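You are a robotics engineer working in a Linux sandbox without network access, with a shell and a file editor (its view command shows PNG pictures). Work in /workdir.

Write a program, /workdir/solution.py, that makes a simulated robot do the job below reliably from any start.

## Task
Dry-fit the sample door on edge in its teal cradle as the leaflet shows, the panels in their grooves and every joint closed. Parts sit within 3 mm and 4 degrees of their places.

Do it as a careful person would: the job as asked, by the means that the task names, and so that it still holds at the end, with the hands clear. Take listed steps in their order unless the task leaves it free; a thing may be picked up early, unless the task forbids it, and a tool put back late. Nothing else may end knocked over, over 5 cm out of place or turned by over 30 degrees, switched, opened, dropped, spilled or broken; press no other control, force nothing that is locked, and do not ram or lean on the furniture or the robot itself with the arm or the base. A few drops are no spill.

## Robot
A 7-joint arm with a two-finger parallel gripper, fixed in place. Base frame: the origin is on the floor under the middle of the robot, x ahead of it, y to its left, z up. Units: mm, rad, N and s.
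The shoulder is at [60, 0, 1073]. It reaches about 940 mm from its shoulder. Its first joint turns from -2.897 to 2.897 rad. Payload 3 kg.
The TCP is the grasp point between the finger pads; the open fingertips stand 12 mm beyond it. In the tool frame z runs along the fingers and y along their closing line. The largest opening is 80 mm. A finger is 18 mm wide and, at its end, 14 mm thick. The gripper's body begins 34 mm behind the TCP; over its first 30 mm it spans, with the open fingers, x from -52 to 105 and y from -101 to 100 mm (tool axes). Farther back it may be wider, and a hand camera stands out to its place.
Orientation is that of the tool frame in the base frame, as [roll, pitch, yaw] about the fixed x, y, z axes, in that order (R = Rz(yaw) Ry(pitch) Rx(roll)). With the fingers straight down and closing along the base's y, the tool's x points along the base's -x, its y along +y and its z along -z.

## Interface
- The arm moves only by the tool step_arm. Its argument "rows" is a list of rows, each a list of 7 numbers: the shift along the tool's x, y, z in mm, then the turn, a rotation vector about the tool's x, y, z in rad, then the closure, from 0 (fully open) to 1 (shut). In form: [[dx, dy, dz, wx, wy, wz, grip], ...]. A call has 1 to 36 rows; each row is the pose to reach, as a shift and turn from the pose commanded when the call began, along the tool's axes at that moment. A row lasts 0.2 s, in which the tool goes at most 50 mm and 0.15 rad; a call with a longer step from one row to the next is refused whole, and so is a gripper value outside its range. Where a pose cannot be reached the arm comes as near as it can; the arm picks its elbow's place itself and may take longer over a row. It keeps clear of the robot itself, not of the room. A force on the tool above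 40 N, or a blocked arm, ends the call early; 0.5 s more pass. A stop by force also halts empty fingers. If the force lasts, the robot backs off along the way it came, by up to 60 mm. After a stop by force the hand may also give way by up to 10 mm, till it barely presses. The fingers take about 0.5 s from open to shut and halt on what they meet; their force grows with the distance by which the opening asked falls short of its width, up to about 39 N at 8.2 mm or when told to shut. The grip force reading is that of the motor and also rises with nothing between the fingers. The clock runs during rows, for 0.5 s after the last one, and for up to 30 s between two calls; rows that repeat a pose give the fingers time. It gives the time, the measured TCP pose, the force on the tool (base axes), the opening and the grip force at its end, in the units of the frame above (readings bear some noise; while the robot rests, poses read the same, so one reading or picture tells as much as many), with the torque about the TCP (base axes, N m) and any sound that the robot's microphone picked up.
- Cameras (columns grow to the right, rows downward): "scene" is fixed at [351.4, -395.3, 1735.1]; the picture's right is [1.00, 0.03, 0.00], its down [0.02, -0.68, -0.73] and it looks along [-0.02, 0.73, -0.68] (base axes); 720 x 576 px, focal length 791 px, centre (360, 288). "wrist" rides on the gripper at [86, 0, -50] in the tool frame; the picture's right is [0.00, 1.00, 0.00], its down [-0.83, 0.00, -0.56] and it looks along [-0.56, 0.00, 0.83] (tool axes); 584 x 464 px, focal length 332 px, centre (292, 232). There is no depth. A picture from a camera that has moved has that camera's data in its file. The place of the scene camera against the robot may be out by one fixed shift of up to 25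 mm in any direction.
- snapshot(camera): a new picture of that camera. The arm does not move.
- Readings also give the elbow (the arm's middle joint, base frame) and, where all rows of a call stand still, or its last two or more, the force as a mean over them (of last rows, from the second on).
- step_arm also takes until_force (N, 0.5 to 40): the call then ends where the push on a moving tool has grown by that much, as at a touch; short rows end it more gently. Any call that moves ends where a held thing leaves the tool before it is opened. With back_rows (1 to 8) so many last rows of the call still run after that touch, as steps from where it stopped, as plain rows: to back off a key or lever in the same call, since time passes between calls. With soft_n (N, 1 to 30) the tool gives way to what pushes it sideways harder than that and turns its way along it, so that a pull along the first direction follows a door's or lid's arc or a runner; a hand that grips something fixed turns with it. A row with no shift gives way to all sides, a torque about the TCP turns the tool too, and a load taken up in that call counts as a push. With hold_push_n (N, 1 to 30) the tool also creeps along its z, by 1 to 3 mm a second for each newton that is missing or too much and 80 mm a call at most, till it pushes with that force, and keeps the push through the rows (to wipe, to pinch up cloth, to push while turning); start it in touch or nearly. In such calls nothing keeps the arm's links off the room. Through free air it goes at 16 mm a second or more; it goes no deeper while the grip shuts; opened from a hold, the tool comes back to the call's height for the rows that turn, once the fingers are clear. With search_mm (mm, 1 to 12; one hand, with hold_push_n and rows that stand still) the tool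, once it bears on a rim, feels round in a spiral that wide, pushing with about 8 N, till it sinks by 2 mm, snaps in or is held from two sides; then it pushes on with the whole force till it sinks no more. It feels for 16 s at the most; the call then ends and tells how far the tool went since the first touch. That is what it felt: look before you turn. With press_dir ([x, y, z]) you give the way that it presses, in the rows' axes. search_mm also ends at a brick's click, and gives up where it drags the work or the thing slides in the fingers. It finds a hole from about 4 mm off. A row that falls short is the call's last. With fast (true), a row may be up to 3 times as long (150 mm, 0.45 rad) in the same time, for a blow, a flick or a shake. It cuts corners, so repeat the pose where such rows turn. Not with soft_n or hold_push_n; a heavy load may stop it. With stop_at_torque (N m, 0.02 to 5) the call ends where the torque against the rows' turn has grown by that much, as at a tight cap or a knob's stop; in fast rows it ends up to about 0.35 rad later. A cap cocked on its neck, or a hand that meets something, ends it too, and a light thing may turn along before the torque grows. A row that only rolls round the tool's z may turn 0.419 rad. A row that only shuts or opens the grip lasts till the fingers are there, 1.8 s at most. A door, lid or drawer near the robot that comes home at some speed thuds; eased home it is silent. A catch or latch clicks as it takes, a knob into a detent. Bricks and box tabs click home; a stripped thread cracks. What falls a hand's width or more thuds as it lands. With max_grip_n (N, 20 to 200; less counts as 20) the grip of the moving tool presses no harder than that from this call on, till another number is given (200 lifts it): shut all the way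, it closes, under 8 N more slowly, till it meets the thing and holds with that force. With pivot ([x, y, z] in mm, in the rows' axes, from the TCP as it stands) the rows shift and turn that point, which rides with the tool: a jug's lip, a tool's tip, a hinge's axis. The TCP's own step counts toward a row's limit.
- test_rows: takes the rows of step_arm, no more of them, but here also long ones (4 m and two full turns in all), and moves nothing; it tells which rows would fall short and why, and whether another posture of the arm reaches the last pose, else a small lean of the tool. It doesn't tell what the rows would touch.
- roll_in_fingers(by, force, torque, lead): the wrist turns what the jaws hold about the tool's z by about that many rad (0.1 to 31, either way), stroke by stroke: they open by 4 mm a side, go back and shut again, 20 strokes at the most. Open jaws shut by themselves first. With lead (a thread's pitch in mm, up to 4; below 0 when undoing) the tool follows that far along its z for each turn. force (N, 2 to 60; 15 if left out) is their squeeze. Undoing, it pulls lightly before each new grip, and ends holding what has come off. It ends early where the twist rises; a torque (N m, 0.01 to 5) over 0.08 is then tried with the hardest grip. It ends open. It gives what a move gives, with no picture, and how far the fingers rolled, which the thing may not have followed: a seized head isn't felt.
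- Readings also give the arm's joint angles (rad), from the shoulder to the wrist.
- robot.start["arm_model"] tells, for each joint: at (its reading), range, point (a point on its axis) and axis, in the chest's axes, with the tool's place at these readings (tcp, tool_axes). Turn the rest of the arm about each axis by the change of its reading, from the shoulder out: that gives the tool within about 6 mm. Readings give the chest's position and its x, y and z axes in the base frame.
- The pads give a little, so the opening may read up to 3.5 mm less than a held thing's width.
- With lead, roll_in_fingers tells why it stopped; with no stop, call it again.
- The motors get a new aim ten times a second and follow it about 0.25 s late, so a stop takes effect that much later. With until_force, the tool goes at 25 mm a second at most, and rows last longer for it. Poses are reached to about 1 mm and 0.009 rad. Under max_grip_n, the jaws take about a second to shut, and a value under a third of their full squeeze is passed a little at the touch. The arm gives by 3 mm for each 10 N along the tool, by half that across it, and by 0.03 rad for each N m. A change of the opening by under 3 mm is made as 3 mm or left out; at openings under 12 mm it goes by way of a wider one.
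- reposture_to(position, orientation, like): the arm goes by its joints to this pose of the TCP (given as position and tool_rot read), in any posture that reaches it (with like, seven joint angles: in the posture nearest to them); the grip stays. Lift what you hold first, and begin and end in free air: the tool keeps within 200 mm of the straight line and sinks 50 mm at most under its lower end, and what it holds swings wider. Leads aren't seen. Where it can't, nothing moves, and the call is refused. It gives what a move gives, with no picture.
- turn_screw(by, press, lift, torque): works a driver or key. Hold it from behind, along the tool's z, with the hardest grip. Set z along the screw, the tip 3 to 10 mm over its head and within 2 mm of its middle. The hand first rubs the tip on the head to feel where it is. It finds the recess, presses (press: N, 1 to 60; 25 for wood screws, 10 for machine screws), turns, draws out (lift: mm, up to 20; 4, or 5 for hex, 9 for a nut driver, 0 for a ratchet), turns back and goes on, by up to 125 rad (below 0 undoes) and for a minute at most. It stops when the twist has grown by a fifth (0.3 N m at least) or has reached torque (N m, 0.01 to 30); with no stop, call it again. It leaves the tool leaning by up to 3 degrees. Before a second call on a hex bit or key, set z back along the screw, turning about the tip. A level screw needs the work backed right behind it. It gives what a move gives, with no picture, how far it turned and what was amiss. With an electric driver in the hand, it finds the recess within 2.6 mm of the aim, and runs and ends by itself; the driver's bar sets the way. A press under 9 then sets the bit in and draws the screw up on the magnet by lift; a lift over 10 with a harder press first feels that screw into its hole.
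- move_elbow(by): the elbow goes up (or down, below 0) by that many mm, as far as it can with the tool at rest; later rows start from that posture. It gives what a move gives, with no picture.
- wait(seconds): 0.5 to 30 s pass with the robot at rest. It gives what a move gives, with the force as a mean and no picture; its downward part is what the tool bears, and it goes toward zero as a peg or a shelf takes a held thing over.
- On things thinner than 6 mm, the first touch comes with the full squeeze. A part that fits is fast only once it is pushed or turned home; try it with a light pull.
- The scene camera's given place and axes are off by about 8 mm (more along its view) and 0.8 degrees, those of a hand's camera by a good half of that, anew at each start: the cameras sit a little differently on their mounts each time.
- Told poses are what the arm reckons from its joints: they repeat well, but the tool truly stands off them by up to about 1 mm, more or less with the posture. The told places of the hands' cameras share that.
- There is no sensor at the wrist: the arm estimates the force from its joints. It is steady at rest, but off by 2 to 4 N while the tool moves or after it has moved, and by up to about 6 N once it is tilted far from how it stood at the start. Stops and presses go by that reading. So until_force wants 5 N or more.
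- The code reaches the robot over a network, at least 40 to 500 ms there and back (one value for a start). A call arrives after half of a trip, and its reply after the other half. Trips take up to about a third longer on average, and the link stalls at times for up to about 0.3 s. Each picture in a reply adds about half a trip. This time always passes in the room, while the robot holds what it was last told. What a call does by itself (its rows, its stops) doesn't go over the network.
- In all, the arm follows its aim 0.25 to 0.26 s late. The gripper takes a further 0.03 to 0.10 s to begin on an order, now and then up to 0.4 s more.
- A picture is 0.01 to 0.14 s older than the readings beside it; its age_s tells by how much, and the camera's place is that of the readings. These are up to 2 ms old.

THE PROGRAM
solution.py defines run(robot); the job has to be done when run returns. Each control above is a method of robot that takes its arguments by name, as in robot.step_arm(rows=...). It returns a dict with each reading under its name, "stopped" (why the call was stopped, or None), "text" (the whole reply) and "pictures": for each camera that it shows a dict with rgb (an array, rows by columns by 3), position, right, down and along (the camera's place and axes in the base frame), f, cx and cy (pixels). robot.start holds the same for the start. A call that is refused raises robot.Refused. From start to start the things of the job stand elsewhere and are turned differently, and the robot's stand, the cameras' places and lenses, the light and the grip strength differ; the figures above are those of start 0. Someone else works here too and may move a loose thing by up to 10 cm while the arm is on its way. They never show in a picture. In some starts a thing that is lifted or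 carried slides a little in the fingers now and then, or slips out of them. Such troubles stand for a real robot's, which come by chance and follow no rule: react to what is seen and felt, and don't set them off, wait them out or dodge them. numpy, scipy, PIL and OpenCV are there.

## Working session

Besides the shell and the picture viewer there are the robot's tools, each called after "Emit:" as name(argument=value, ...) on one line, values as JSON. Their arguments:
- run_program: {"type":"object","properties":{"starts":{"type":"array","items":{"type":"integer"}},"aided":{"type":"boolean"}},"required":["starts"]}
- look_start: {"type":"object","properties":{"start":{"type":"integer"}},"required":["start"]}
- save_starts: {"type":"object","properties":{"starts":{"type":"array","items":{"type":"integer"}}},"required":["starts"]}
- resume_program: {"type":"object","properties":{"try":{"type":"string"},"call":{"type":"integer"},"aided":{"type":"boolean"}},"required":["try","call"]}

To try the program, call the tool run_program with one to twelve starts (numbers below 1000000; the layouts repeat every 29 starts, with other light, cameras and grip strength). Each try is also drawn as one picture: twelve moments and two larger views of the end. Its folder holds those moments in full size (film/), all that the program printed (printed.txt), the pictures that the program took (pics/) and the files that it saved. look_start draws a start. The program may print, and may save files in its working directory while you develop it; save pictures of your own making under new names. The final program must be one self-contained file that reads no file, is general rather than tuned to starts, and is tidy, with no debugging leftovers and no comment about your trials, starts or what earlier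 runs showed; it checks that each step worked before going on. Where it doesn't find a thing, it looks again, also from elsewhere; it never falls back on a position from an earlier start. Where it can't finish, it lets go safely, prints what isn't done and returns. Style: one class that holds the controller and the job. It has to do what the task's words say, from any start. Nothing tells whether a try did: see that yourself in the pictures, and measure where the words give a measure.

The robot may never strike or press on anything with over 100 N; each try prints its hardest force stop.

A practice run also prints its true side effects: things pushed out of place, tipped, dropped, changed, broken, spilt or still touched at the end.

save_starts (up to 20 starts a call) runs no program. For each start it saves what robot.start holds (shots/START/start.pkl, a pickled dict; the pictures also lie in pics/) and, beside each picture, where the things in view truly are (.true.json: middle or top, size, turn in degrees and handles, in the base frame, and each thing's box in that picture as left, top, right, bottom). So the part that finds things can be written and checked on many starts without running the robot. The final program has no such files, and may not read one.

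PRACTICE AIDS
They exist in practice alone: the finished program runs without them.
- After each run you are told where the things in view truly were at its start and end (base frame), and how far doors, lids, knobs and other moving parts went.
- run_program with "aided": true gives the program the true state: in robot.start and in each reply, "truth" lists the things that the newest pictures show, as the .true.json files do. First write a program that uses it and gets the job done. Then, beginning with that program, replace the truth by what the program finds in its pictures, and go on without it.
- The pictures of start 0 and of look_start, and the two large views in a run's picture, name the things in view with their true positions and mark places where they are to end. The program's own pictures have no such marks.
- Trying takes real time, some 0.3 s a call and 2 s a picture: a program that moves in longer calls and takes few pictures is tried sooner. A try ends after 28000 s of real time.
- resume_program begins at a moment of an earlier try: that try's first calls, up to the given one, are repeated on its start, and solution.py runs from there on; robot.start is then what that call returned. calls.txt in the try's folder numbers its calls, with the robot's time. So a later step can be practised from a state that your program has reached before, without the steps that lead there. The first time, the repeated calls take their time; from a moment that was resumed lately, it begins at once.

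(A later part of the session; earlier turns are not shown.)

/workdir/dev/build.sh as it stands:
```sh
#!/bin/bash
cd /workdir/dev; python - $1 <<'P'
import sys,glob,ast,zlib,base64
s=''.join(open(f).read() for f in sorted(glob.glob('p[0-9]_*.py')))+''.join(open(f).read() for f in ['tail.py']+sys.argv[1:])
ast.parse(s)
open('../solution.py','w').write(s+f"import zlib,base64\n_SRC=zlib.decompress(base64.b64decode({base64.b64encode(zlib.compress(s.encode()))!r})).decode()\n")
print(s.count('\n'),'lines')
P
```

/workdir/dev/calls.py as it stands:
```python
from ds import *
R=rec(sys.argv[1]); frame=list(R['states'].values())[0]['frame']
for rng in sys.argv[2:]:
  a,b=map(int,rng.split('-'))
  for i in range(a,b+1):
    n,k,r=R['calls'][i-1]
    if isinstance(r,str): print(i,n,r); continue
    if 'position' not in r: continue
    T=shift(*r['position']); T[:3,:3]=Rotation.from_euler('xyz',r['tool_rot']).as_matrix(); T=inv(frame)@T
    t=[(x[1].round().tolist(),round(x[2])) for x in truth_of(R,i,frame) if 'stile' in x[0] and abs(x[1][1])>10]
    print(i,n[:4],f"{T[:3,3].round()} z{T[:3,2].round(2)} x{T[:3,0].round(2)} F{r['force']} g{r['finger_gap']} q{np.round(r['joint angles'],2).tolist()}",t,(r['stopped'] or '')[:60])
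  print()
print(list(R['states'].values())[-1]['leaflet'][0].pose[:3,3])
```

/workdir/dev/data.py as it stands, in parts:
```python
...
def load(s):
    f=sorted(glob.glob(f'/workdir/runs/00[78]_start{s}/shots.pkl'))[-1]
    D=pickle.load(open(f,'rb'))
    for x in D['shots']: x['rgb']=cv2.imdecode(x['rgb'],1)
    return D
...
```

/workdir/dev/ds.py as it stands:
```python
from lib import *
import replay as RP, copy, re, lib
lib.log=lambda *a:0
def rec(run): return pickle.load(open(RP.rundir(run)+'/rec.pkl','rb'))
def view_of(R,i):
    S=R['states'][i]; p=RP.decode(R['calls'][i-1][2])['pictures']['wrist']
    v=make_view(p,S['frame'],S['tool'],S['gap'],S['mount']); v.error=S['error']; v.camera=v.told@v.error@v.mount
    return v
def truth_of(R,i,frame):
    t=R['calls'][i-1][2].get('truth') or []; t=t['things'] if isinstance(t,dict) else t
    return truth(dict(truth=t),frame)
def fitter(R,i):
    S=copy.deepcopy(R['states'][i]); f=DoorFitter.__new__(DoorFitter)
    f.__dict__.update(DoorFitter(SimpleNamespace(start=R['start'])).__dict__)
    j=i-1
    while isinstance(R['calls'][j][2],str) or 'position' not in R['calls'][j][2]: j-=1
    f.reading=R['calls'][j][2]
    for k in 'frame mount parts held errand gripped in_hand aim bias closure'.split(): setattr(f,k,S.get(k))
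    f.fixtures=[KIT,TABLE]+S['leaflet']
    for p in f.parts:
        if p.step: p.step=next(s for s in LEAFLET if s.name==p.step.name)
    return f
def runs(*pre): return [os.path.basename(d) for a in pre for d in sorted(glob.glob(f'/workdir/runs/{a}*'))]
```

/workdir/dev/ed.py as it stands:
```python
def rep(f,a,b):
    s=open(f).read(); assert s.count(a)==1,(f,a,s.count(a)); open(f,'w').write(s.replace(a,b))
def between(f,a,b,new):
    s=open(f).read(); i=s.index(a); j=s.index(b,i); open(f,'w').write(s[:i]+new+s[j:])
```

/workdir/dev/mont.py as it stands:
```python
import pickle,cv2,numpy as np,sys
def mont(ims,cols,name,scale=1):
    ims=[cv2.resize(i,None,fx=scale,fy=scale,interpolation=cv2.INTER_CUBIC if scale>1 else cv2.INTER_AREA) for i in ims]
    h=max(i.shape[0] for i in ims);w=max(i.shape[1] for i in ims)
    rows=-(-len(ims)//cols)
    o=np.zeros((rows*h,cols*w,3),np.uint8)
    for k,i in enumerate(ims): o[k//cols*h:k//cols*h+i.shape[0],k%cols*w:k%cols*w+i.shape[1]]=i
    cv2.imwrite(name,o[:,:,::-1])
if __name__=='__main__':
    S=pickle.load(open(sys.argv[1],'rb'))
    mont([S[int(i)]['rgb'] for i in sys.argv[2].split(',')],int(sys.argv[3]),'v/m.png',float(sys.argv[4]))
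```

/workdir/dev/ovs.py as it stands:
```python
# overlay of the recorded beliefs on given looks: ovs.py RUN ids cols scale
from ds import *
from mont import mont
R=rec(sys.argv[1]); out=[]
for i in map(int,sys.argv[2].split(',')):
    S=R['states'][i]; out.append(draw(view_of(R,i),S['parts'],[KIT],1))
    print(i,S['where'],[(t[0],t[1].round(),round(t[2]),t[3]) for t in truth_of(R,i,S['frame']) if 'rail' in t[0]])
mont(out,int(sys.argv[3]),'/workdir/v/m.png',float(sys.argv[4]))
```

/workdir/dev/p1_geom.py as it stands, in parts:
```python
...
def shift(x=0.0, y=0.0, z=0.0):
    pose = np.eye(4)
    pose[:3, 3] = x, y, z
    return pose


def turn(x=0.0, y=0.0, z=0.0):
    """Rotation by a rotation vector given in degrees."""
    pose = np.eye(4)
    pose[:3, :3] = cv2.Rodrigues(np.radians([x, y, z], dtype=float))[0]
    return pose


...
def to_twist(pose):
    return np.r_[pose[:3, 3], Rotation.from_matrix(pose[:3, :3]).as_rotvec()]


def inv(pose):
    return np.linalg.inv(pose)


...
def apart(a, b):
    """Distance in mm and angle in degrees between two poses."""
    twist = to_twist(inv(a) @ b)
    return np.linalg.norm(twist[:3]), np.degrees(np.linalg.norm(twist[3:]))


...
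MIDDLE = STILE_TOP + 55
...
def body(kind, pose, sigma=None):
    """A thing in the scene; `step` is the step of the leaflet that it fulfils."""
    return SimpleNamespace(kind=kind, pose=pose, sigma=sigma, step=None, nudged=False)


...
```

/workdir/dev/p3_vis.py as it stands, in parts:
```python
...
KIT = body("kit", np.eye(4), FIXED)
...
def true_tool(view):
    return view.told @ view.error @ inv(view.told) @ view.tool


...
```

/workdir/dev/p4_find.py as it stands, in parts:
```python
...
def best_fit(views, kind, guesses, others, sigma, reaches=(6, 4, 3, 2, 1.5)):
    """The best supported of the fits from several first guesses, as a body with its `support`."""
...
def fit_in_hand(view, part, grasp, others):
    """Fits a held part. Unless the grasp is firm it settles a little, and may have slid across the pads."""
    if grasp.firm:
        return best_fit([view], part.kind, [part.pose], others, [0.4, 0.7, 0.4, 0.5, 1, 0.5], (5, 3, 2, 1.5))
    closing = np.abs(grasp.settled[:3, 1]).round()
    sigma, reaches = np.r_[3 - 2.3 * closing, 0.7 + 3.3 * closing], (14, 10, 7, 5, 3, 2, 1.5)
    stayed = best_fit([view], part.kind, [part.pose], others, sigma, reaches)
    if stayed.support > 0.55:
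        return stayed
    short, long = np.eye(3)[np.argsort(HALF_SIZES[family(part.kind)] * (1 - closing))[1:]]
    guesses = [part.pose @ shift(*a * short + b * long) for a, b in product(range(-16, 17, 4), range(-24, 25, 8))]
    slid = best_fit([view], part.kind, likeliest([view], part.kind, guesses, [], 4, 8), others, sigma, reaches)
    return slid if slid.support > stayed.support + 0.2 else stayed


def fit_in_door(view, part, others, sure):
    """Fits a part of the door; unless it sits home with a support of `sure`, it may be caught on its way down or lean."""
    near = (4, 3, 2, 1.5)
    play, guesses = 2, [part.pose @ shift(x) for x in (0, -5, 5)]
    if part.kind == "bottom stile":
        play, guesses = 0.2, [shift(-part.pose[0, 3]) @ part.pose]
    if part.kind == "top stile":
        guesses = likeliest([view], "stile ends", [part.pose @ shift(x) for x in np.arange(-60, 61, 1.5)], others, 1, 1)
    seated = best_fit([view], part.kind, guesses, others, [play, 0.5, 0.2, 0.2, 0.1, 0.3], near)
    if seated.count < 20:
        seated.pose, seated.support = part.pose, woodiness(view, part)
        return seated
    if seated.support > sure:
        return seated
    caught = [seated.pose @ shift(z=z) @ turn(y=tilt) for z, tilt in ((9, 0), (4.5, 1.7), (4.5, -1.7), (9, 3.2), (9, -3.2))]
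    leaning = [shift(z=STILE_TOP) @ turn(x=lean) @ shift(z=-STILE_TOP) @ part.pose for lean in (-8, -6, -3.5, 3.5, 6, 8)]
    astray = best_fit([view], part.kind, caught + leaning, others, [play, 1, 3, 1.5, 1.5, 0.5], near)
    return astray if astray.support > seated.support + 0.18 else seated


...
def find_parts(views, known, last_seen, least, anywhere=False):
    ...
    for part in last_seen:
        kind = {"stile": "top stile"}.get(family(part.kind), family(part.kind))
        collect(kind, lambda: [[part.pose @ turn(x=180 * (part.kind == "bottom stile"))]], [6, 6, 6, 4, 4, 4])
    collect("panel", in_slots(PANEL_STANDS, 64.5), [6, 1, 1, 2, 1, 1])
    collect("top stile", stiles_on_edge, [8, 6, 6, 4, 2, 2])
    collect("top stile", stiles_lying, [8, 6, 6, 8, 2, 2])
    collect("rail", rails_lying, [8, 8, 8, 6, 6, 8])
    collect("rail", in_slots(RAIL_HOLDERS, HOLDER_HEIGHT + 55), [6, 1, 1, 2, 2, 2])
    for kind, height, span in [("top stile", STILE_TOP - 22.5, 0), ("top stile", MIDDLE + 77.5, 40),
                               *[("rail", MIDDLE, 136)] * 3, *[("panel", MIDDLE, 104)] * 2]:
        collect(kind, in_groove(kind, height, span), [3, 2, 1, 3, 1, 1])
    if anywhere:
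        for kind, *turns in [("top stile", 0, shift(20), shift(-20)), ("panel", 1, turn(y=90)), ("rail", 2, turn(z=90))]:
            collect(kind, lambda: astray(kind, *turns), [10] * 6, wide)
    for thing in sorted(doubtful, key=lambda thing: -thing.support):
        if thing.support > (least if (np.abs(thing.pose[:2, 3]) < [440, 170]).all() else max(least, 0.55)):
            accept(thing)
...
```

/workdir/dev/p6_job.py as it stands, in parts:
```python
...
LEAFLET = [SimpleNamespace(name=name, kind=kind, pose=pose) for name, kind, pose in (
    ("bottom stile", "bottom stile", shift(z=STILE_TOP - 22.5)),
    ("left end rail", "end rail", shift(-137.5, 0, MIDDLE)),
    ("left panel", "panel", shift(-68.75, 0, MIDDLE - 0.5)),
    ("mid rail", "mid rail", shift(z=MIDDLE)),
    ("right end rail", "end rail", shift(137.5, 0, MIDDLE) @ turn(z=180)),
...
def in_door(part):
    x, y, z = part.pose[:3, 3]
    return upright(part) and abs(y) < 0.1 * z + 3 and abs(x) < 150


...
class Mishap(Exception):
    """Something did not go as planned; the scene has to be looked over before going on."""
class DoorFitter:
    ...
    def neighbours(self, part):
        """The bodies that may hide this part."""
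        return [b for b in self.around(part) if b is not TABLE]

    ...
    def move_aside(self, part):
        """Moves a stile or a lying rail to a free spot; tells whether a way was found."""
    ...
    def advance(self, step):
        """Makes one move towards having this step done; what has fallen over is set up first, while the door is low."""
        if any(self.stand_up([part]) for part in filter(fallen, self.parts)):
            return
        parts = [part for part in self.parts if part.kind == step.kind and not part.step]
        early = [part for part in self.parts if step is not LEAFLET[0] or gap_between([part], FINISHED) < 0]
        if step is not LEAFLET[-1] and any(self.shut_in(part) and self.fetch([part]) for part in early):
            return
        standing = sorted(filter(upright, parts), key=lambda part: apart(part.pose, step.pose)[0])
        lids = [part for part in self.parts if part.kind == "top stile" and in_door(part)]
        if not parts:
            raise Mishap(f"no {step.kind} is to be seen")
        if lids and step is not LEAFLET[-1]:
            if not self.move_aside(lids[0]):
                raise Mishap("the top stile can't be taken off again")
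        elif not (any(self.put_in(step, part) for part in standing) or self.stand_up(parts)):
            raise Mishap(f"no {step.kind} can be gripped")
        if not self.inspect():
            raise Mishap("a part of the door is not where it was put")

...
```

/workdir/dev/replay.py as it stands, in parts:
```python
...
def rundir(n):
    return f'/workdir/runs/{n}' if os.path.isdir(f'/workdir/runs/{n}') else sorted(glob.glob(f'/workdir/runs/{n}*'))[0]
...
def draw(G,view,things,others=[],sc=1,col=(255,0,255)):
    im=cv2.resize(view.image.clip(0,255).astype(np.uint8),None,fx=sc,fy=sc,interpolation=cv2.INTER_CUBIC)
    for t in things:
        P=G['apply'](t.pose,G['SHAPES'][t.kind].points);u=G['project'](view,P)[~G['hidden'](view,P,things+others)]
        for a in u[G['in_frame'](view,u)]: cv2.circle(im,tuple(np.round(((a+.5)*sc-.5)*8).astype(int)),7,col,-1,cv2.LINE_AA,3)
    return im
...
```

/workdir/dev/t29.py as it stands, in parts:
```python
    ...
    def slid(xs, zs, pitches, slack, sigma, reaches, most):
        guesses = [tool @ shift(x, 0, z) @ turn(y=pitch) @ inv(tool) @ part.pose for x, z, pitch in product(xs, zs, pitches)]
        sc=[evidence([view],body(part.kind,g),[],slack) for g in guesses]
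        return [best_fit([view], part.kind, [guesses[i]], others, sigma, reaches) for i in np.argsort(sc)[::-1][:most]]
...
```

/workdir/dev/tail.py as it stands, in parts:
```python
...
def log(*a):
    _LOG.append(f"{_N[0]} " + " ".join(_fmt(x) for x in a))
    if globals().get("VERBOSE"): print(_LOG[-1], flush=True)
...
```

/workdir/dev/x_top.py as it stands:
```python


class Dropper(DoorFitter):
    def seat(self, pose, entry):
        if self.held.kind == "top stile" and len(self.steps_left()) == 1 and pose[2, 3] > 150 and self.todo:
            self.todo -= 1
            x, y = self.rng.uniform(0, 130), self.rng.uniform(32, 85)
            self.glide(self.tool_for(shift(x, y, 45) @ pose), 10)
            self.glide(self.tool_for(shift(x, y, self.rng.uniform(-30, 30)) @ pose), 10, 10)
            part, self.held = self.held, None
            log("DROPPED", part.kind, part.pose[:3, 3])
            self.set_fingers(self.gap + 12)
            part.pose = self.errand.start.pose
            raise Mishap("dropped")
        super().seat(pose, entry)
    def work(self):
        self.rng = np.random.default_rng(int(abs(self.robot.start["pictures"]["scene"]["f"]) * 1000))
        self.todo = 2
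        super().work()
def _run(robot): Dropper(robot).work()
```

```bash
cd /workdir/dev && python - <<'E'
from ed import *
rep('p4_find.py','''[part.pose @ shift(x) for x in np.arange(-60, 61, 1.5)], others, 1, 1)''','''[shift(x - part.pose[0, 3]) @ part.pose for x in np.arange(-147, 148, 1.5)], others, 1, 4)''')
rep('p4_find.py','''("top stile", MIDDLE + 77.5, 40)''','''("top stile", MIDDLE + 77.5, 140)''')
rep('p6_job.py','''        if not parts:
            raise Mishap(f"no {step.kind} is to be seen")
        if lids and step is not LEAFLET[-1]:
            if not self.move_aside(lids[0]):
                raise Mishap("the top stile can't be taken off again")
''','''        if lids and step is not LEAFLET[-1]:
            if not self.move_aside(lids[0]):
                raise Mishap("the top stile can't be taken off again")
        elif not parts:
            raise Mishap(f"no {step.kind} is to be seen")
''')
E
cat > t61.py <<'E'
from ds import *
D=pickle.load(open('cache/tops.pkl','rb'))
o=[]
for run,i,v,parts,leaf in D:
    v.image=v.image.astype(np.float32)
    top=next(p for p in parts if p.kind=='top stile'); others=[KIT]+leaf+[p for p in parts if p is not top]
    top.pose=shift(top.pose[0,3],0,187.5)
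    f=fit_in_door(v,top,others,.55)
    o.append(f"{run[-3:]}:{f.pose[0,3]:.1f},{f.pose[2,3]:.0f},{f.support:.2f}")
print(' '.join(o))
E
timeout 500 python t61.py; python calls.py 027_start177 249-262; sed -n '/^250 /,/^275 /p' ../runs/027_start177/log.txt | cut -c1-200; python ovs.py 027_start177 239,250,252,261 2 1
```

```text
101:0.8,187,0.77 102:0.7,187,0.79 103:0.6,187,0.82 105:0.9,187,0.74 106:3.4,187,0.75 106:1.4,187,0.75 107:-2.4,187,0.79 107:1.8,187,0.74 107:0.6,187,0.76 108:1.6,187,0.72 109:0.1,187,0.74 110:-0.1,187,0.75 111:2.3,187,0.69 111:2.0,187,0.69 111:0.6,187,0.71 112:0.4,187,0.75 113:-0.4,187,0.77 114:-1.0,187,0.73 115:0.3,187,0.71 116:1.5,187,0.76 117:1.1,187,0.79 118:0.4,187,0.84 119:3.1,187,0.76 119:1.0,187,0.78 120:0.6,187,0.80 121:1.5,187,0.75 122:1.0,187,0.76 123:1.2,187,0.76 148:2.3,187,0.77 148:1.0,187,0.76 149:0.8,187,0.77 150:1.5,187,0.76 151:0.3,187,0.73 152:1.1,187,0.78 153:1.2,187,0.78 154:1.7,187,0.75 154:1.1,187,0.78 155:0.4,187,0.74 157:0.4,187,0.69 158:0.8,187,0.76 159:0.6,187,0.73 160:-0.7,187,0.76 162:-2.5,187,0.74 162:0.8,187,0.80 164:-0.1,187,0.70 166:-0.1,187,0.78 169:0.5,187,0.74 170:1.7,187,0.78 170:-0.0,187,0.83 171:-0.7,187,0.72 172:-2.0,187,0.76 172:1.0,187,0.71 173:-2.1,187,0.71 173:0.5,187,0.70 174:2.2,187,0.75 174:1.2,187,0.72 175:1.7,187,0.76 176:-0.4,187,0.76 177:73.7,188,0.79 177:129.5,187,0.78 177:129.5,187,0.79 178:1.7,187,0.71 178:0.1,187,0.69 179:2.7,187,0.81 179:-0.1,187,0.80 180:-2.1,187,0.79 180:0.4,187,0.79
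249 step [ 230. -118.  175.] z[-0.   -0.9  -0.44] x[ 0.    0.44 -0.9 ] F[5.0, 1.6, 0.4] g45.0 q[-1.42, 0.82, 0.4, 1.44, -0.5, 2.07, -3.27] [] 
251 step [ 229. -117.  143.] z[-0.01 -0.9  -0.43] x[-0.01  0.43 -0.9 ] F[4.8, 0.7, -2.6] g45.0 q[-1.41, 0.88, 0.39, 1.42, -0.51, 2.04, -3.26] [] 
253 step [ 229. -117.  143.] z[-0.01 -0.9  -0.43] x[-0.01  0.43 -0.9 ] F[4.6, 0.9, -2.5] g45.0 q[-1.41, 0.88, 0.39, 1.42, -0.51, 2.04, -3.26] [] 
254 step [ 229. -117.  132.] z[-0.01 -0.9  -0.43] x[-0.01  0.43 -0.9 ] F[4.4, 2.9, 1.4] g45.0 q[-1.41, 0.9, 0.39, 1.41, -0.51, 2.02, -3.26] [] stopped in row 8: the force on the tool changed by as much a
255 step [ 229. -117.  132.] z[-0.01 -0.9  -0.43] x[-0.01  0.43 -0.9 ] F[4.4, 2.5, 1.5] g58.9 q[-1.41, 0.9, 0.39, 1.41, -0.51, 2.02, -3.26] [] 
256 step [229. -54. 162.] z[-0.01 -0.9  -0.43] x[-0.01  0.43 -0.9 ] F[4.9, 2.8, 0.0] g58.9 q[-1.27, 1.09, 0.35, 0.96, -0.53, 2.25, -3.35] [] 
257 step [229. -54. 163.] z[-0.01 -0.9  -0.44] x[-0.01  0.44 -0.9 ] F[3.1, 2.0, 1.7] g79.8 q[-1.28, 1.08, 0.35, 0.97, -0.53, 2.24, -3.35] [] 
258 step [229. -54. 183.] z[-0.01 -0.9  -0.44] x[-0.01  0.44 -0.9 ] F[4.8, 4.0, 0.7] g79.8 q[-1.28, 1.05, 0.35, 0.98, -0.53, 2.26, -3.36] [] 
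259 repo [ 285. -107.  307.] z[-0.8  -0.4  -0.44] x[ 0.38  0.22 -0.9 ] F[2.3, 4.8, 3.5] g79.8 q[-1.5, 0.73, -0.02, 1.19, 0.45, 2.26, -2.71] [] 
260 repo [ 304. -125.  189.] z[-0.91  0.   -0.41] x[ 0.41  0.   -0.91] F[2.6, 4.2, 1.5] g79.8 q[-1.54, 0.71, -0.14, 1.57, 0.72, 1.88, -2.65] [] 
262 step [ 304. -125.  249.] z[-0.91  0.   -0.41] x[ 0.41  0.   -0.91] F[3.1, 3.8, 1.3] g79.8 q[-1.55, 0.61, -0.14, 1.57, 0.73, 1.95, -2.58] [] 

[ 25.82 183.1  -11.  ]
250 hold top stile 0.71 [-0.55 0.53 1.1 -0.25 0.18 0.56] [229.8 -126.4 200.1]
252 hold top stile 0.75 [-0.31 0.46 0.58 -0.29 0.19 0.63] [229.7 -124.4 168.3]
254 lower [-0.31 0.01 -3.2] [4.4 2.9 1.4] True
256 STEP mid rail
256 pick top stile 3.4 41 [230 -125 160] [0 0 9.5 176.1 -0 37.4] [200 -135 22.5] 0
261 hover top stile 0.19 [0 0.15 -1.2 0.01 0.1 -0.36] [228.8 -124.9 160]
261 MISHAP the top stile is no longer where it was
265 inspect end rail 0.66 [-138.2 -0.16 109.9] 0.02 True
265 inspect panel 0.76 [-70 -0.2 109.4] 0.03 True
265 inspect bottom stile 0.81 [-0.04 -0.13 32.5] 0.06 True
275 stock [bot[-0 -0 32]0.73 pan[-70 -0 109]0.77 end[-138 -0 110]0.72 end[-211 97 11]0.77 top[213 -15 15]0.83 mid[-243 -185 3]0.71 pan[311 -60 65]0.71]
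239 hover []
250 check_hold []
252 check_hold []
261 hover []
```

View /workdir/v/m.png

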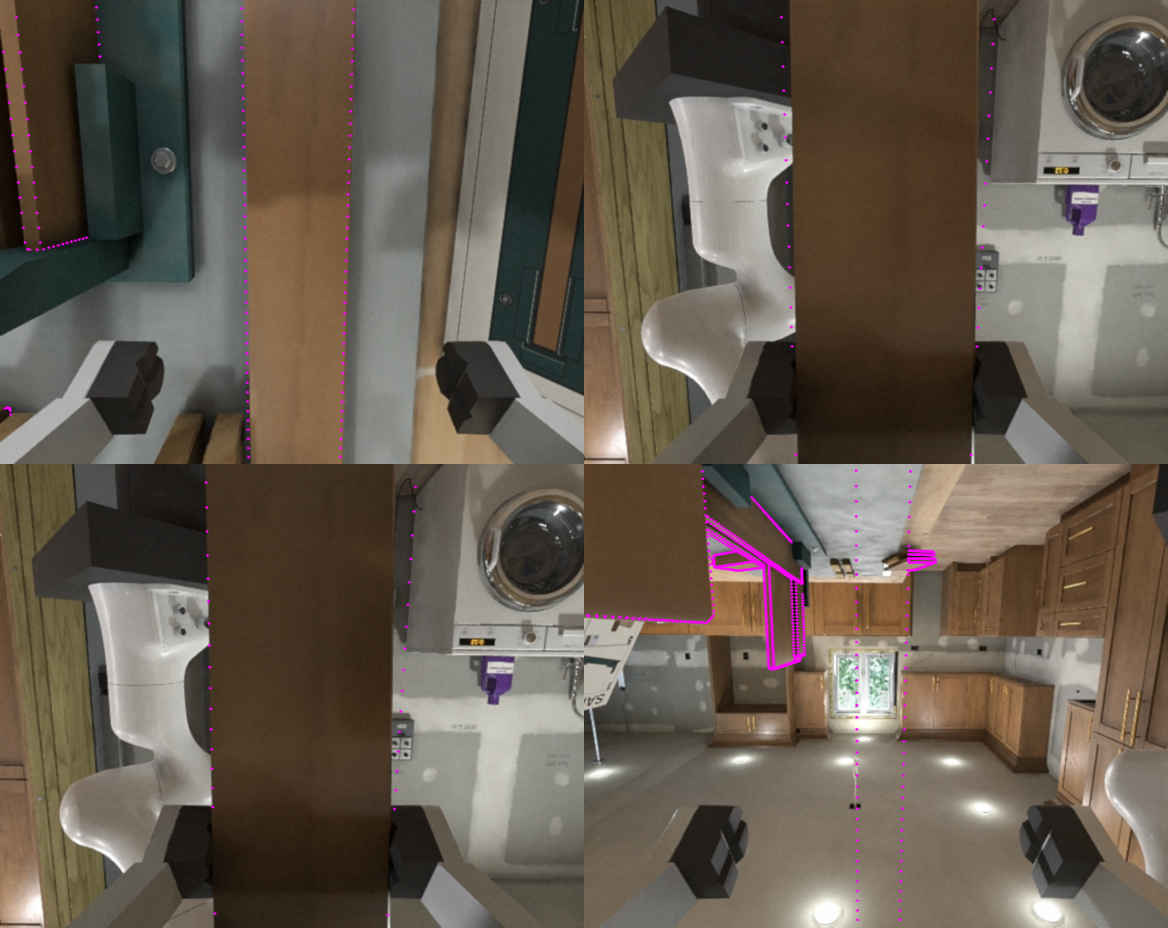

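```bash
cd /workdir/dev && cat > t62.py <<'E'
from ds import *
from mont import mont
run=sys.argv[1]; R=rec(run); out=[]
for i in map(int,sys.argv[2].split(',')):
    f=fitter(R,i); v=view_of(R,i); S=R['states'][i]
    held=f.held; held.pose=true_tool(v)@f.gripped
    print(i,f.errand.grasp.firm,S['gap'],to_twist(f.gripped))
    found=fit_in_hand(v,held,f.errand.grasp,f.neighbours(held))
    print(found.support,found.count,to_twist(inv(true_tool(v))@found.pose@inv(f.gripped))*[1,1,1,57.3,57.3,57.3])
    out.append(draw(v,[found],[],1))
    for a in (-8,-6,-4,-2,0,2,4):
        g=true_tool(v)@turn(y=a)@f.gripped
        closing = np.abs(f.errand.grasp.settled[:3, 1]).round()
        b=best_fit([v],held.kind,[g],[],np.r_[3 - 2.3 * closing, 0.7 + 3.3 * closing],(6,4,3,2,1.5))
        print('  ',a,round(b.support,2),b.count,to_twist(inv(true_tool(v))@b.pose@inv(f.gripped))*[1,1,1,57.3,57.3,57.3])
mont(out,2,'/workdir/v/m.png',1)
E
python t62.py 027_start177 250,252,320,322
```

```text
250 False 45.0 [-25.59  -0.    -4.65  -1.54  -0.36  -0.36]
0.71434259150873 34 [-0.55  0.53  1.08 -0.25  0.18  0.56]
   -8 0.81 36 [-0.89  0.27  0.66  0.23 -5.26 -0.33]
   -6 0.86 36 [-0.85  0.3   1.09  0.24 -4.9  -0.37]
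   -4 0.89 36 [-0.81  0.33  1.55  0.24 -4.67 -0.37]
   -2 0.89 36 [-0.63  0.33  1.79  0.23 -4.57 -0.38]
   0 0.46 36 [ 0.45  0.27 -1.02 -0.08  0.25  0.19]
   2 0.44 34 [-0.2   0.34  0.61 -0.07  1.43  0.19]
   4 0.4 34 [-0.01  0.29  0.61 -0.01  2.07  0.04]
252 False 45.0 [-25.59  -0.    -4.65  -1.54  -0.36  -0.36]
0.7485644344475981 34 [-0.31  0.46  0.58 -0.29  0.19  0.63]
   -8 0.82 36 [-0.91  0.19  0.68  0.22 -5.2  -0.33]
   -6 0.83 36 [-0.86  0.18  1.09  0.22 -4.83 -0.34]
   -4 0.86 36 [-0.71  0.19  1.39  0.21 -4.68 -0.35]
   -2 0.81 36 [-0.54  0.18  1.62  0.21 -4.56 -0.35]
   0 0.48 34 [-0.44  0.45  0.54 -0.12  1.26  0.3 ]
   2 0.43 34 [-0.16  0.38  0.51 -0.1   1.52  0.25]
   4 0.47 34 [ 0.11  0.21  0.25 -0.    2.35  0.03]
320 False 45.0 [-2.89 -0.    6.14 -1.54 -0.35 -0.35]
0.8422950748417716 36 [ 0.7   0.18 -1.21  0.07 -0.86 -0.14]
   -8 0.75 34 [ 0.61  0.28 -2.15  0.2  -2.14 -0.33]
   -6 0.82 34 [ 0.27  0.2  -1.57  0.09 -0.96 -0.15]
   -4 0.82 36 [ 0.38  0.18 -1.38  0.08 -0.89 -0.14]
   -2 0.83 36 [ 0.58  0.2  -1.36  0.08 -0.93 -0.15]
   0 0.84 36 [ 0.7   0.18 -1.21  0.07 -0.86 -0.14]
   2 0.85 37 [ 0.9   0.2  -1.18  0.08 -0.93 -0.16]
   4 0.85 38 [ 1.07  0.19 -1.09  0.07 -0.93 -0.15]
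322 False 45.0 [-2.89 -0.    6.14 -1.54 -0.35 -0.35]
0.8324701946686408 36 [ 0.73  0.17 -1.33  0.03 -0.7  -0.06]
   -8 0.52 34 [ 0.2   0.14 -1.47  0.26 -2.5  -0.45]
   -6 0.84 34 [ 0.33  0.22 -1.69  0.06 -0.88 -0.1 ]
   -4 0.84 34 [ 0.54  0.22 -1.69  0.06 -0.94 -0.1 ]
   -2 0.84 35 [ 0.64  0.2  -1.5   0.05 -0.83 -0.09]
   0 0.84 36 [ 0.74  0.17 -1.33  0.03 -0.71 -0.06]
   2 0.82 38 [ 0.99  0.2  -1.39  0.05 -0.88 -0.1 ]
   4 0.82 38 [ 1.13  0.2  -1.27  0.05 -0.85 -0.1 ]
```

View /workdir/v/m.png

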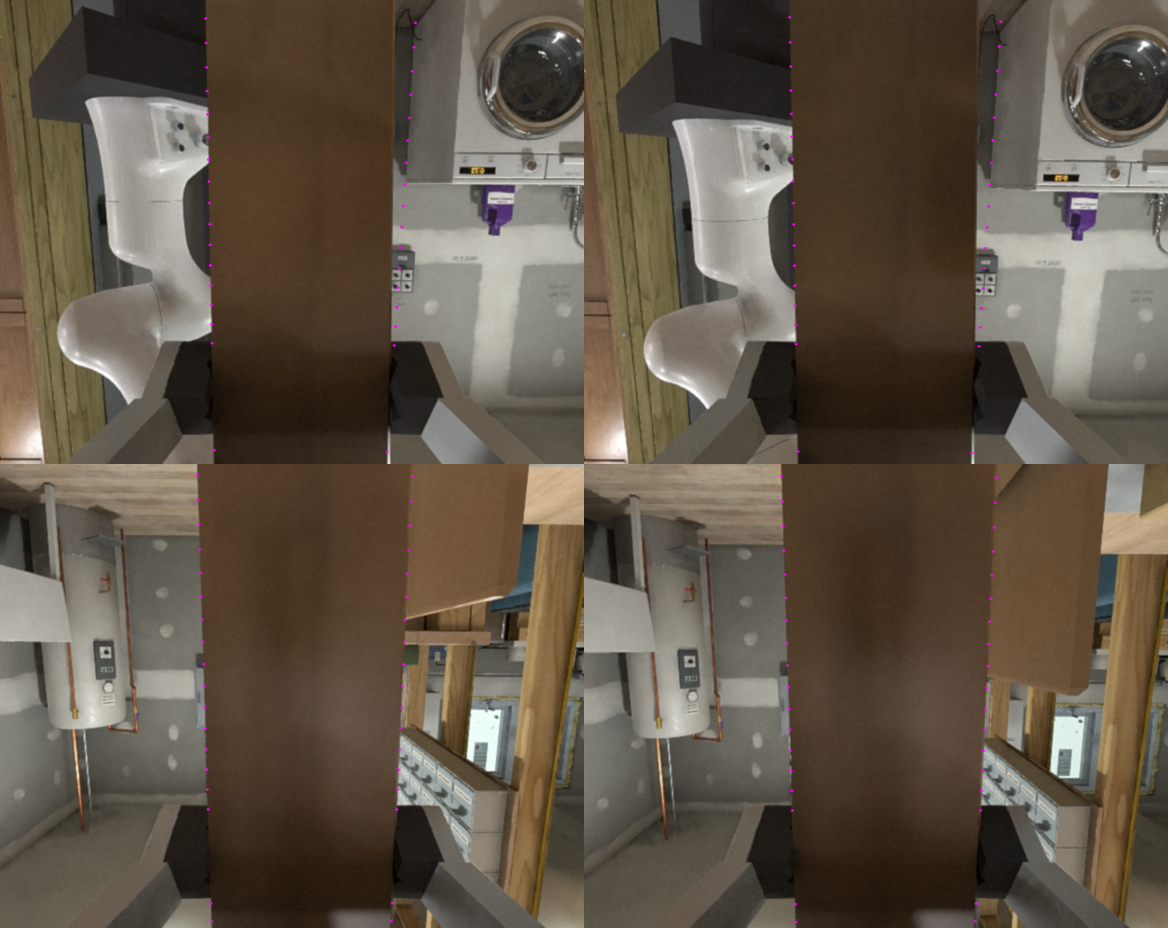

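```bash
cd /workdir/dev && cat > t63.py <<'E'
from ds import *
k=int(sys.argv[1]); n=0
for run in runs('022','025','026','027')[k::2]:
    R=rec(run)
    for i,S in R['states'].items():
        if S['where']!='check_hold' or S['errand'].grasp.firm: continue
        f=fitter(R,i); v=view_of(R,i); held=f.held; held.pose=true_tool(v)@f.gripped
        others=f.neighbours(held)
        a=fit_in_hand(v,held,f.errand.grasp,others)
        closing = np.abs(f.errand.grasp.settled[:3, 1]).round()
        b=best_fit([v],held.kind,[true_tool(v)@turn(y=t)@f.gripped for t in (-5,5)],others,np.r_[3 - 2.3 * closing, 0.7 + 3.3 * closing],(14, 10, 7, 5, 3, 2, 1.5))
        n+=1
        d=apart(a.pose,b.pose)
        if b.support>a.support and (d[0]>1 or d[1]>0.8):
            t=lambda x:(to_twist(inv(true_tool(v))@x.pose@inv(f.gripped))*[1,1,1,57.3,57.3,57.3]).round(1)
            print(run,i,held.kind,round(a.support,2),t(a),round(b.support,2),t(b),flush=True)
print(n)
E
(timeout 570 python t63.py 0 > k1.txt 2>&1 & timeout 570 python t63.py 1 > k2.txt 2>&1; wait); cat k1.txt k2.txt
```

```text
022_start112 290 end rail 0.72 [ 0.5 -0.   0.4  0.2  0.1 -0.1] 0.73 [ 3.4 -0.   3.4  0.2  1.6 -0.4]
022_start118 119 mid rail 0.48 [-1.  -0.1 18.5 -0.   3.7  0.1] 0.59 [ 0.8 -0.   0.5  0.1 -5.1  0. ]
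022_start118 141 mid rail 0.69 [-2.3 -0.1 -3.2  0.   0.4  0.1] 0.78 [-3.  -0.1 -5.  -0.  -0.8 -0.1]
022_start120 157 end rail 0.68 [ 0.2 -0.2  0.   0.4 -0.5 -0.7] 0.91 [ 4.8 -0.3  3.2  0.2 -0.5 -0.8]
022_start120 159 end rail 0.68 [ 0.7  0.4 -0.   0.4 -0.4 -0.6] 0.85 [ 5.3  0.3  3.2  0.3 -0.4 -0.7]
022_start122 192 mid rail 0.82 [ 0.8 -0.2 -0.1 -0.  -0.8 -0. ] 0.86 [ 3.7 -0.3  3.  -0.1 -0.5 -0.1]
025_start148 184 end rail 0.74 [ 0.5 -0.1  1.1  0.3  0.2  0.2] 0.84 [-5.6 -0.1 -3.4  0.  -0.1  0. ]
025_start156 126 mid rail 0.61 [ 4.5  0.3  5.1  0.2 -3.6 -0.2] 0.89 [ 0.5  0.3  0.8  0.3 -4.1 -0. ]
026_start156 225 mid rail 0.63 [ 1.3 -0.1  3.4  0.1 -2.5  0.2] 0.89 [-0.2 -0.1  1.8  0.1 -2.7  0.3]
026_start161 67 end rail 0.74 [ 0.8  0.2  0.7 -0.1  0.3  0. ] 0.75 [ 3.5 -0.9 -3.8  0.1  1.6 -0.1]
026_start161 349 top stile 0.94 [-0.2  0.6  0.5  0.1 -0.4 -0.2] 0.95 [ 0.7  0.6  1.   0.1 -0.4 -0.2]
026_start161 351 top stile 0.86 [-0.3  0.2  0.7  0.1 -0.5 -0.2] 0.87 [ 0.6  0.2  1.3  0.1 -0.5 -0.2]
027_start169 90 end rail 0.72 [ 0.7  0.1  0.9  0.1 -0.7  0.1] 0.75 [ 1.4  0.   0.6  0.  -1.6  0.2]
027_start177 250 top stile 0.71 [-0.6  0.5  1.1 -0.3  0.2  0.6] 0.89 [-0.8  0.3  1.3  0.2 -4.7 -0.4]
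027_start177 252 top stile 0.75 [-0.3  0.5  0.6 -0.3  0.2  0.6] 0.86 [-0.8  0.2  1.3  0.2 -4.7 -0.3]
210
022_start113 72 end rail 0.73 [ 0.  -0.3 -1.7  0.  -2.4 -0.3] 0.76 [-0.5 -0.3 -0.2 -0.  -0.5 -0.2]
022_start117 180 end rail 0.69 [-0.3  0.3 -0.2  0.1 -0.5 -0. ] 0.73 [-0.3  0.3 -0.7  0.1 -1.4  0. ]
025_start149 158 end rail 0.57 [ 1.2  0.1  0.2  0.5  0.2 -0.8] 0.65 [ 4.   0.1  2.2  0.3  0.5 -0.8]
025_start149 160 end rail 0.55 [ 0.4  0.3 -0.6  0.5  0.3 -0.7] 0.66 [ 4.3  0.3  2.1  0.4  0.4 -0.8]
025_start155 160 mid rail 0.36 [ 0.4 -0.1  0.6  0.   0.1 -0.2] 0.37 [ 0.4 -0.2  0.2 -0.1 -0.8  0.1]
025_start159 195 end rail 0.29 [-1.  -0.1  1.9 -0.1 -0.  -0.2] 0.33 [ 0.2 -0.   1.9  0.1 -0.1 -0.2]
025_start159 197 end rail 0.32 [-0.9 -0.3  1.8 -0.1  0.1 -0.1] 0.35 [ 0.2 -0.3  1.8  0.1  0.1 -0.1]
026_start160 553 top stile 0.84 [ 0.2 -0.1 -0.8 -0.2  0.9  0.3] 0.91 [ 0.2  0.2 -1.8 -0.1  0.2  0.1]
026_start162 450 top stile 0.82 [ 0.  -0.   1.1  0.  -0.2  0.3] 0.91 [-0.8 -0.2  1.5 -0.  -0.7  0.2]
026_start164 89 end rail 0.81 [-0.1 -0.5  0.5  0.   0.2 -0.3] 0.81 [ 3.  -0.5  3.1  0.  -0.  -0.3]
026_start164 404 top stile 0.87 [ 0.1 -0.1  0.   0.  -0.7 -0.1] 0.88 [ 1.1 -0.1  0.5  0.  -0.7 -0.1]
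026_start164 406 top stile 0.82 [ 0.4  0.  -0.4 -0.  -0.9  0.1] 0.83 [ 1.3  0.   0.2 -0.  -0.8  0.1]
026_start166 643 top stile 0.91 [-1.  -0.   1.7  0.   0.2 -0.1] 0.91 [-0.1 -0.1  2.3  0.   0.3 -0.1]
026_start166 715 top stile 0.86 [ 0.2  0.7 -0.4  0.1 -0.3 -0. ] 0.88 [-1.   1.2  0.6  0.1 -0.3 -0. ]
027_start178 158 end rail 0.65 [ 1.9  0.7  0.8  0.2 -0.2 -0.3] 0.75 [ 5.7  0.6  3.3 -0.1 -0.2 -0.5]
198
```

```bash
cd /workdir/dev && cat > t64.py <<'E'
from ds import *
from mont import mont
out=[]
for run,i in [('022_start120',157),('025_start148',184),('025_start156',126),('027_start178',158)]:
        R=rec(run); S=R['states'][i]
        f=fitter(R,i); v=view_of(R,i); held=f.held; held.pose=true_tool(v)@f.gripped
        others=f.neighbours(held)
        a=fit_in_hand(v,held,f.errand.grasp,others)
        closing = np.abs(f.errand.grasp.settled[:3, 1]).round()
        b=best_fit([v],held.kind,[true_tool(v)@turn(y=t)@f.gripped for t in (-5,5)],others,np.r_[3 - 2.3 * closing, 0.7 + 3.3 * closing],(14, 10, 7, 5, 3, 2, 1.5))
        out+= [draw(v,[a],[],1)[:,130:450],draw(v,[b],[],1)[:,130:450]]
        os.system(f"awk '$1>={i} && $1<{i}+14' {RP.rundir(run)}/log.txt | cut -c1-150 | head -9")
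mont(out,4,'/workdir/v/m.png',1)
E
python t64.py
```

```text
157 hold end rail 0.68 [0.24 -0.21 0.04 0.37 -0.45 -0.66] [138.3 0.27 194.1]
159 hold end rail 0.68 [0.74 0.38 -0.03 0.41 -0.41 -0.64] [137.1 -0.32 161]
161 lower [0.27 -0.04 6.1] [1 -0.3 2] True
164 lower [0.41 -0.86 6] [0.9 0.6 2.4] True
167 lower [0.16 0.64 5.7] [1.1 2 3.6] True
170 lower [-0.97 -0.27 6.3] [0.3 3.7 3.8] True
184 hold end rail 0.74 [0.47 -0.09 1.1 0.29 0.22 0.24] [138 0.4 192.7]
186 hold end rail 0.81 [-2.4 0.01 0.11 0.04 0.73 0.13] [138.3 0.43 164.8]
188 lower [0.15 -0.09 -4.3] [-2 0.7 2.1] True
194 inspect end rail 0.69 [-137.8 0.01 110] 0.07 True
194 inspect end rail 0.71 [138.1 -0.26 109.9] 0.01 True
194 inspect mid rail 0.79 [0.27 -0 110] 0.02 True
194 inspect panel 0.7 [-69.1 -0.19 109.4] 0.04 True
194 inspect bottom stile 0.7 [-0.01 0.03 32.5] 0.05 True
194 STEP right panel
126 hold mid rail 0.61 [4.6 0.26 5.1 0.18 -3.6 -0.19] [55.3 0.16 122.5]
128 lower [-0.65 0.02 -5.2] [1.5 1.8 3.5] False
136 inspect end rail 0.63 [-137.8 0.3 110] 0.04 True
136 inspect mid rail 0.79 [54.7 0.04 110] 0.03 False
136 inspect panel 0.8 [-69.5 0.14 109.6] 0.03 True
136 inspect bottom stile 0.81 [-0.04 0.25 32.5] 0.06 True
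136 STEP mid rail
136 pick mid rail 0 41 [54.7 0.04 110] [0 0 37 180 0 0] [0 0 110] 0
138 hover mid rail 0.79 [0.07 0.28 0.22 0.03 -0.09 -0.34] [54.8 0.32 110.3]
158 hold end rail 0.65 [1.9 0.67 0.75 0.17 -0.2 -0.34] [136.8 -0.64 191.9]
160 hold end rail 0.66 [2 0.49 0.97 0.18 -0.06 -0.39] [138.6 0.4 162.4]
162 lower [0.06 0.16 5.8] [-0.7 -0.6 0] True
165 lower [-0.19 -0.68 5.8] [-0.6 -1.5 -1.3] True
168 lower [0.02 -0.3 14.8] [0 -0.4 -2.1] True
171 lower [-1.2 -0 5.9] [-1.6 0.3 -1.9] True
```

View /workdir/v/m.png

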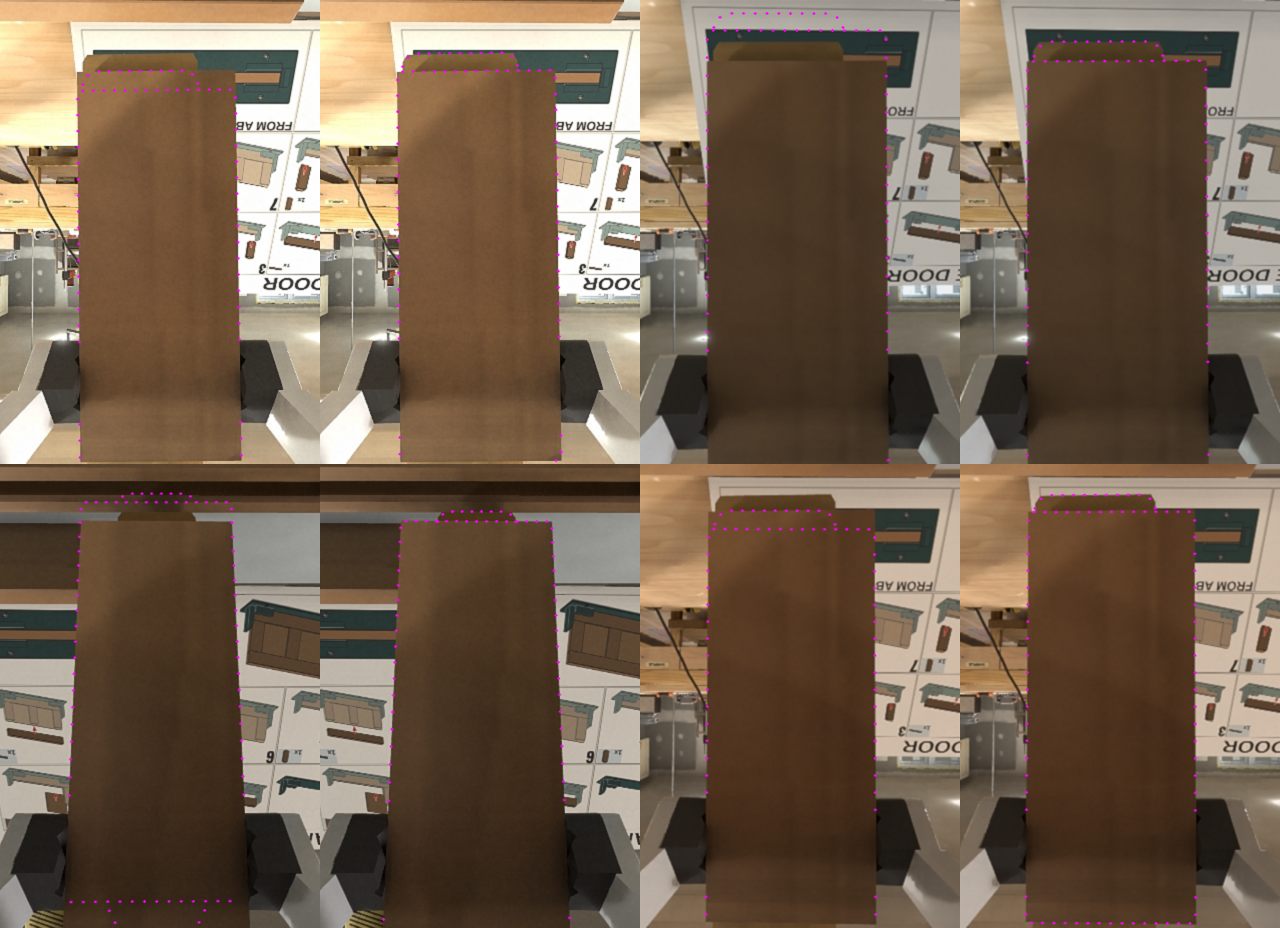

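```bash
cd /workdir/dev && python - <<'E'
from ed import *
rep('p4_find.py','''    stayed = best_fit([view], part.kind, [part.pose], others, sigma, reaches)
''','''    swung = [part.pose @ grasp.settled @ turn(y=angle) @ inv(grasp.settled) for angle in (0, -5, 5)]
    stayed = best_fit([view], part.kind, swung, others, sigma, reaches)
''')
E
cat > t63.py <<'E'
from ds import *
k=int(sys.argv[1]); n=0
for run in runs('022','025','026','027')[k::2]:
    R=rec(run)
    for i,S in R['states'].items():
        if S['where']!='check_hold' or S['errand'].grasp.firm or 'stile' in S['held'].kind: continue
        f=fitter(R,i); v=view_of(R,i); held=f.held; held.pose=true_tool(v)@f.gripped
        others=f.neighbours(held)
        a=fit_in_hand(v,held,f.errand.grasp,others)
        closing = np.abs(f.errand.grasp.settled[:3, 1]).round()
        b=best_fit([v],held.kind,[held.pose@shift(z=t) for t in (-7,7)],others,np.r_[3 - 2.3 * closing, 0.7 + 3.3 * closing],(14, 10, 7, 5, 3, 2, 1.5))
        n+=1
        d=apart(a.pose,b.pose)
        t=lambda x:(to_twist(inv(true_tool(v))@x.pose@inv(f.gripped))*[1,1,1,57.3,57.3,57.3]).round(1)
        if b.support>a.support and (d[0]>2 or d[1]>1.5) or a.support<.5:
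            print(run,i,held.kind,round(a.support,2),t(a),round(b.support,2),t(b),flush=True)
print(n)
E
(timeout 570 python t63.py 0 > k1.txt 2>&1 & timeout 570 python t63.py 1 > k2.txt 2>&1; wait); cat k1.txt k2.txt
```

```text
022_start114 164 end rail 0.34 [ 0.3 -0.5  0.7  0.1 -0.1 -0.2] 0.23 [ 7.5 -0.5  0.7 -0.  -0.1 -0.2]
022_start114 166 end rail 0.34 [ 0.2 -0.4  0.6  0.2 -0.1 -0.2] 0.19 [-9.8 -0.3  0.7 -0.   0.  -0.2]
022_start118 143 mid rail 0.8 [ 1.3 -0.  -0.4  0.1 -0.1  0.1] 0.81 [-3.3 -0.1 -5.5 -0.1 -0.5 -0.1]
025_start148 157 end rail 0.82 [ 0.  -0.1 -0.2  0.  -0.2  0. ] 0.83 [ 7.  -0.1 -0.2  0.  -0.2 -0. ]
025_start148 159 end rail 0.87 [ 0.5  0.1  0.  -0.  -0.1  0.1] 0.88 [ 7.   0.2  0.  -0.  -0.1  0.1]
025_start148 186 end rail 0.81 [-2.4  0.   0.1  0.1  0.8  0.1] 0.82 [-5.8  0.1 -3.   0.  -0.1  0. ]
025_start156 260 end rail 0.8 [ 0.8 -0.4 -0.7 -0.2  0.1  0.3] 0.81 [ 3.  -0.4  2.2 -0.2  0.8  0.3]
026_start161 67 end rail 0.75 [ 1.   0.2  0.8 -0.1  0.1 -0. ] 0.75 [ 3.1  0.2  3.2 -0.1  0.5  0. ]
026_start161 184 end rail 0.33 [ 0.7 -0.8 -0.7 -0.  -0.9  0.4] 0.24 [ 5.7 -0.6 -0.3  0.1  0.6 -0.3]
026_start161 186 end rail 0.32 [ 0.2 -0.3  0.6  0.2  0.4 -0.2] 0.25 [ 5.4 -0.4  0.6  0.2  0.4 -0.2]
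026_start163 163 end rail 0.48 [-0.9 -1.   1.2  0.6  0.2 -0.1] 0.22 [-7.3 -0.4  3.7  0.2  1.1 -0.7]
026_start163 165 end rail 0.49 [-0.7 -0.6  1.3  0.6  0.4 -0.2] 0.22 [-7.4 -0.1  3.9 -0.1  1.1 -0.7]
027_start173 190 end rail 0.49 [-2.1 -2.   1.6 -0.2  0.3 -0.1] 0.67 [-8.7  0.1 10.2  0.   0.7  0. ]
186
025_start149 158 end rail 0.65 [ 4.   0.1  2.2  0.4  0.5 -0.8] 0.81 [ 8.5  0.   4.5  0.2 -0.2 -1. ]
025_start149 160 end rail 0.66 [ 4.3  0.3  2.1  0.4  0.4 -0.8] 0.75 [ 8.6  0.2  4.4  0.2 -0.1 -1. ]
025_start155 160 mid rail 0.36 [ 0.4 -0.1  0.6  0.   0.1 -0.2] 0.25 [ 7.9 -0.1  0.5  0.1  0.1 -0.2]
025_start159 195 end rail 0.33 [ 0.2 -0.   1.8  0.1 -0.1 -0.2] 0.23 [ 5.2 -0.1  1.9  0.1  0.1 -0.1]
025_start159 197 end rail 0.35 [ 0.2 -0.3  1.8  0.1  0.1 -0.1] 0.22 [ 4.3 -0.3  1.8 -0.   0.1 -0.1]
026_start164 135 mid rail 0.81 [-0.7 -0.2  1.1 -0.3  0.1 -0. ] 0.83 [ 5.4 -0.2  7.3 -0.1  0.3  0.2]
027_start172 68 end rail 0.75 [-0.4  0.1  1.  -0.2  0.2  0.2] 0.76 [ 4.9  0.2  6.6 -0.1  0.7  0.3]
027_start178 160 end rail 0.66 [ 1.9  0.5  1.   0.2 -0.  -0.4] 0.71 [ 6.2  0.4  3.5 -0.1 -0.2 -0.5]
176
```

```bash
cd /workdir/dev && python - <<'E'
from ed import *
between('p4_find.py','''    swung = [part.pose @ grasp''','''    short, long = np.eye''','''    found = best_fit([view], part.kind, [part.pose], others, sigma, reaches)
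    guesses = [part.pose @ grasp.settled @ turn(y=angle) @ inv(grasp.settled) for angle in (-5, 5)]
    swung = best_fit([view], part.kind, guesses, others, sigma, reaches)
    found = swung if swung.support > found.support + 0.05 else found
    if found.support > 0.55:
        return found
''')
rep('p4_find.py','return slid if slid.support > stayed.support + 0.2 else stayed','return slid if slid.support > found.support + 0.2 else found')
rep('p4_find.py','it settles a little, and may have slid across the pads.','it settles a little, and may have swung or slid between the pads.')
rep('x_top.py','pose[2, 3] > 150 and','in_door(body("top stile", pose)) and')
rep('x_top.py','self.todo = 2','self.todo = 1')
E
cat ed.py; sed -n '/^def fit_in_hand/,/^def fit_in_door/p' p4_find.py; ./build.sh x_top.py
```

```text
def rep(f,a,b):
    s=open(f).read(); assert s.count(a)==1,(f,a,s.count(a)); open(f,'w').write(s.replace(a,b))
def between(f,a,b,new):
    s=open(f).read(); i=s.index(a); j=s.index(b,i); open(f,'w').write(s[:i]+new+s[j:])
def fit_in_hand(view, part, grasp, others):
    """Fits a held part. Unless the grasp is firm it settles a little, and may have swung or slid between the pads."""
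    if grasp.firm:
        return best_fit([view], part.kind, [part.pose], others, [0.4, 0.7, 0.4, 0.5, 1, 0.5], (5, 3, 2, 1.5))
    closing = np.abs(grasp.settled[:3, 1]).round()
    sigma, reaches = np.r_[3 - 2.3 * closing, 0.7 + 3.3 * closing], (14, 10, 7, 5, 3, 2, 1.5)
    found = best_fit([view], part.kind, [part.pose], others, sigma, reaches)
    guesses = [part.pose @ grasp.settled @ turn(y=angle) @ inv(grasp.settled) for angle in (-5, 5)]
    swung = best_fit([view], part.kind, guesses, others, sigma, reaches)
    found = swung if swung.support > found.support + 0.05 else found
    if found.support > 0.55:
        return found
    short, long = np.eye(3)[np.argsort(HALF_SIZES[family(part.kind)] * (1 - closing))[1:]]
    guesses = [part.pose @ shift(*a * short + b * long) for a, b in product(range(-16, 17, 4), range(-24, 25, 8))]
    slid = best_fit([view], part.kind, likeliest([view], part.kind, guesses, [], 4, 8), others, sigma, reaches)
    return slid if slid.support > found.support + 0.2 else found


def fit_in_door(view, part, others, sure):
1773 lines
```

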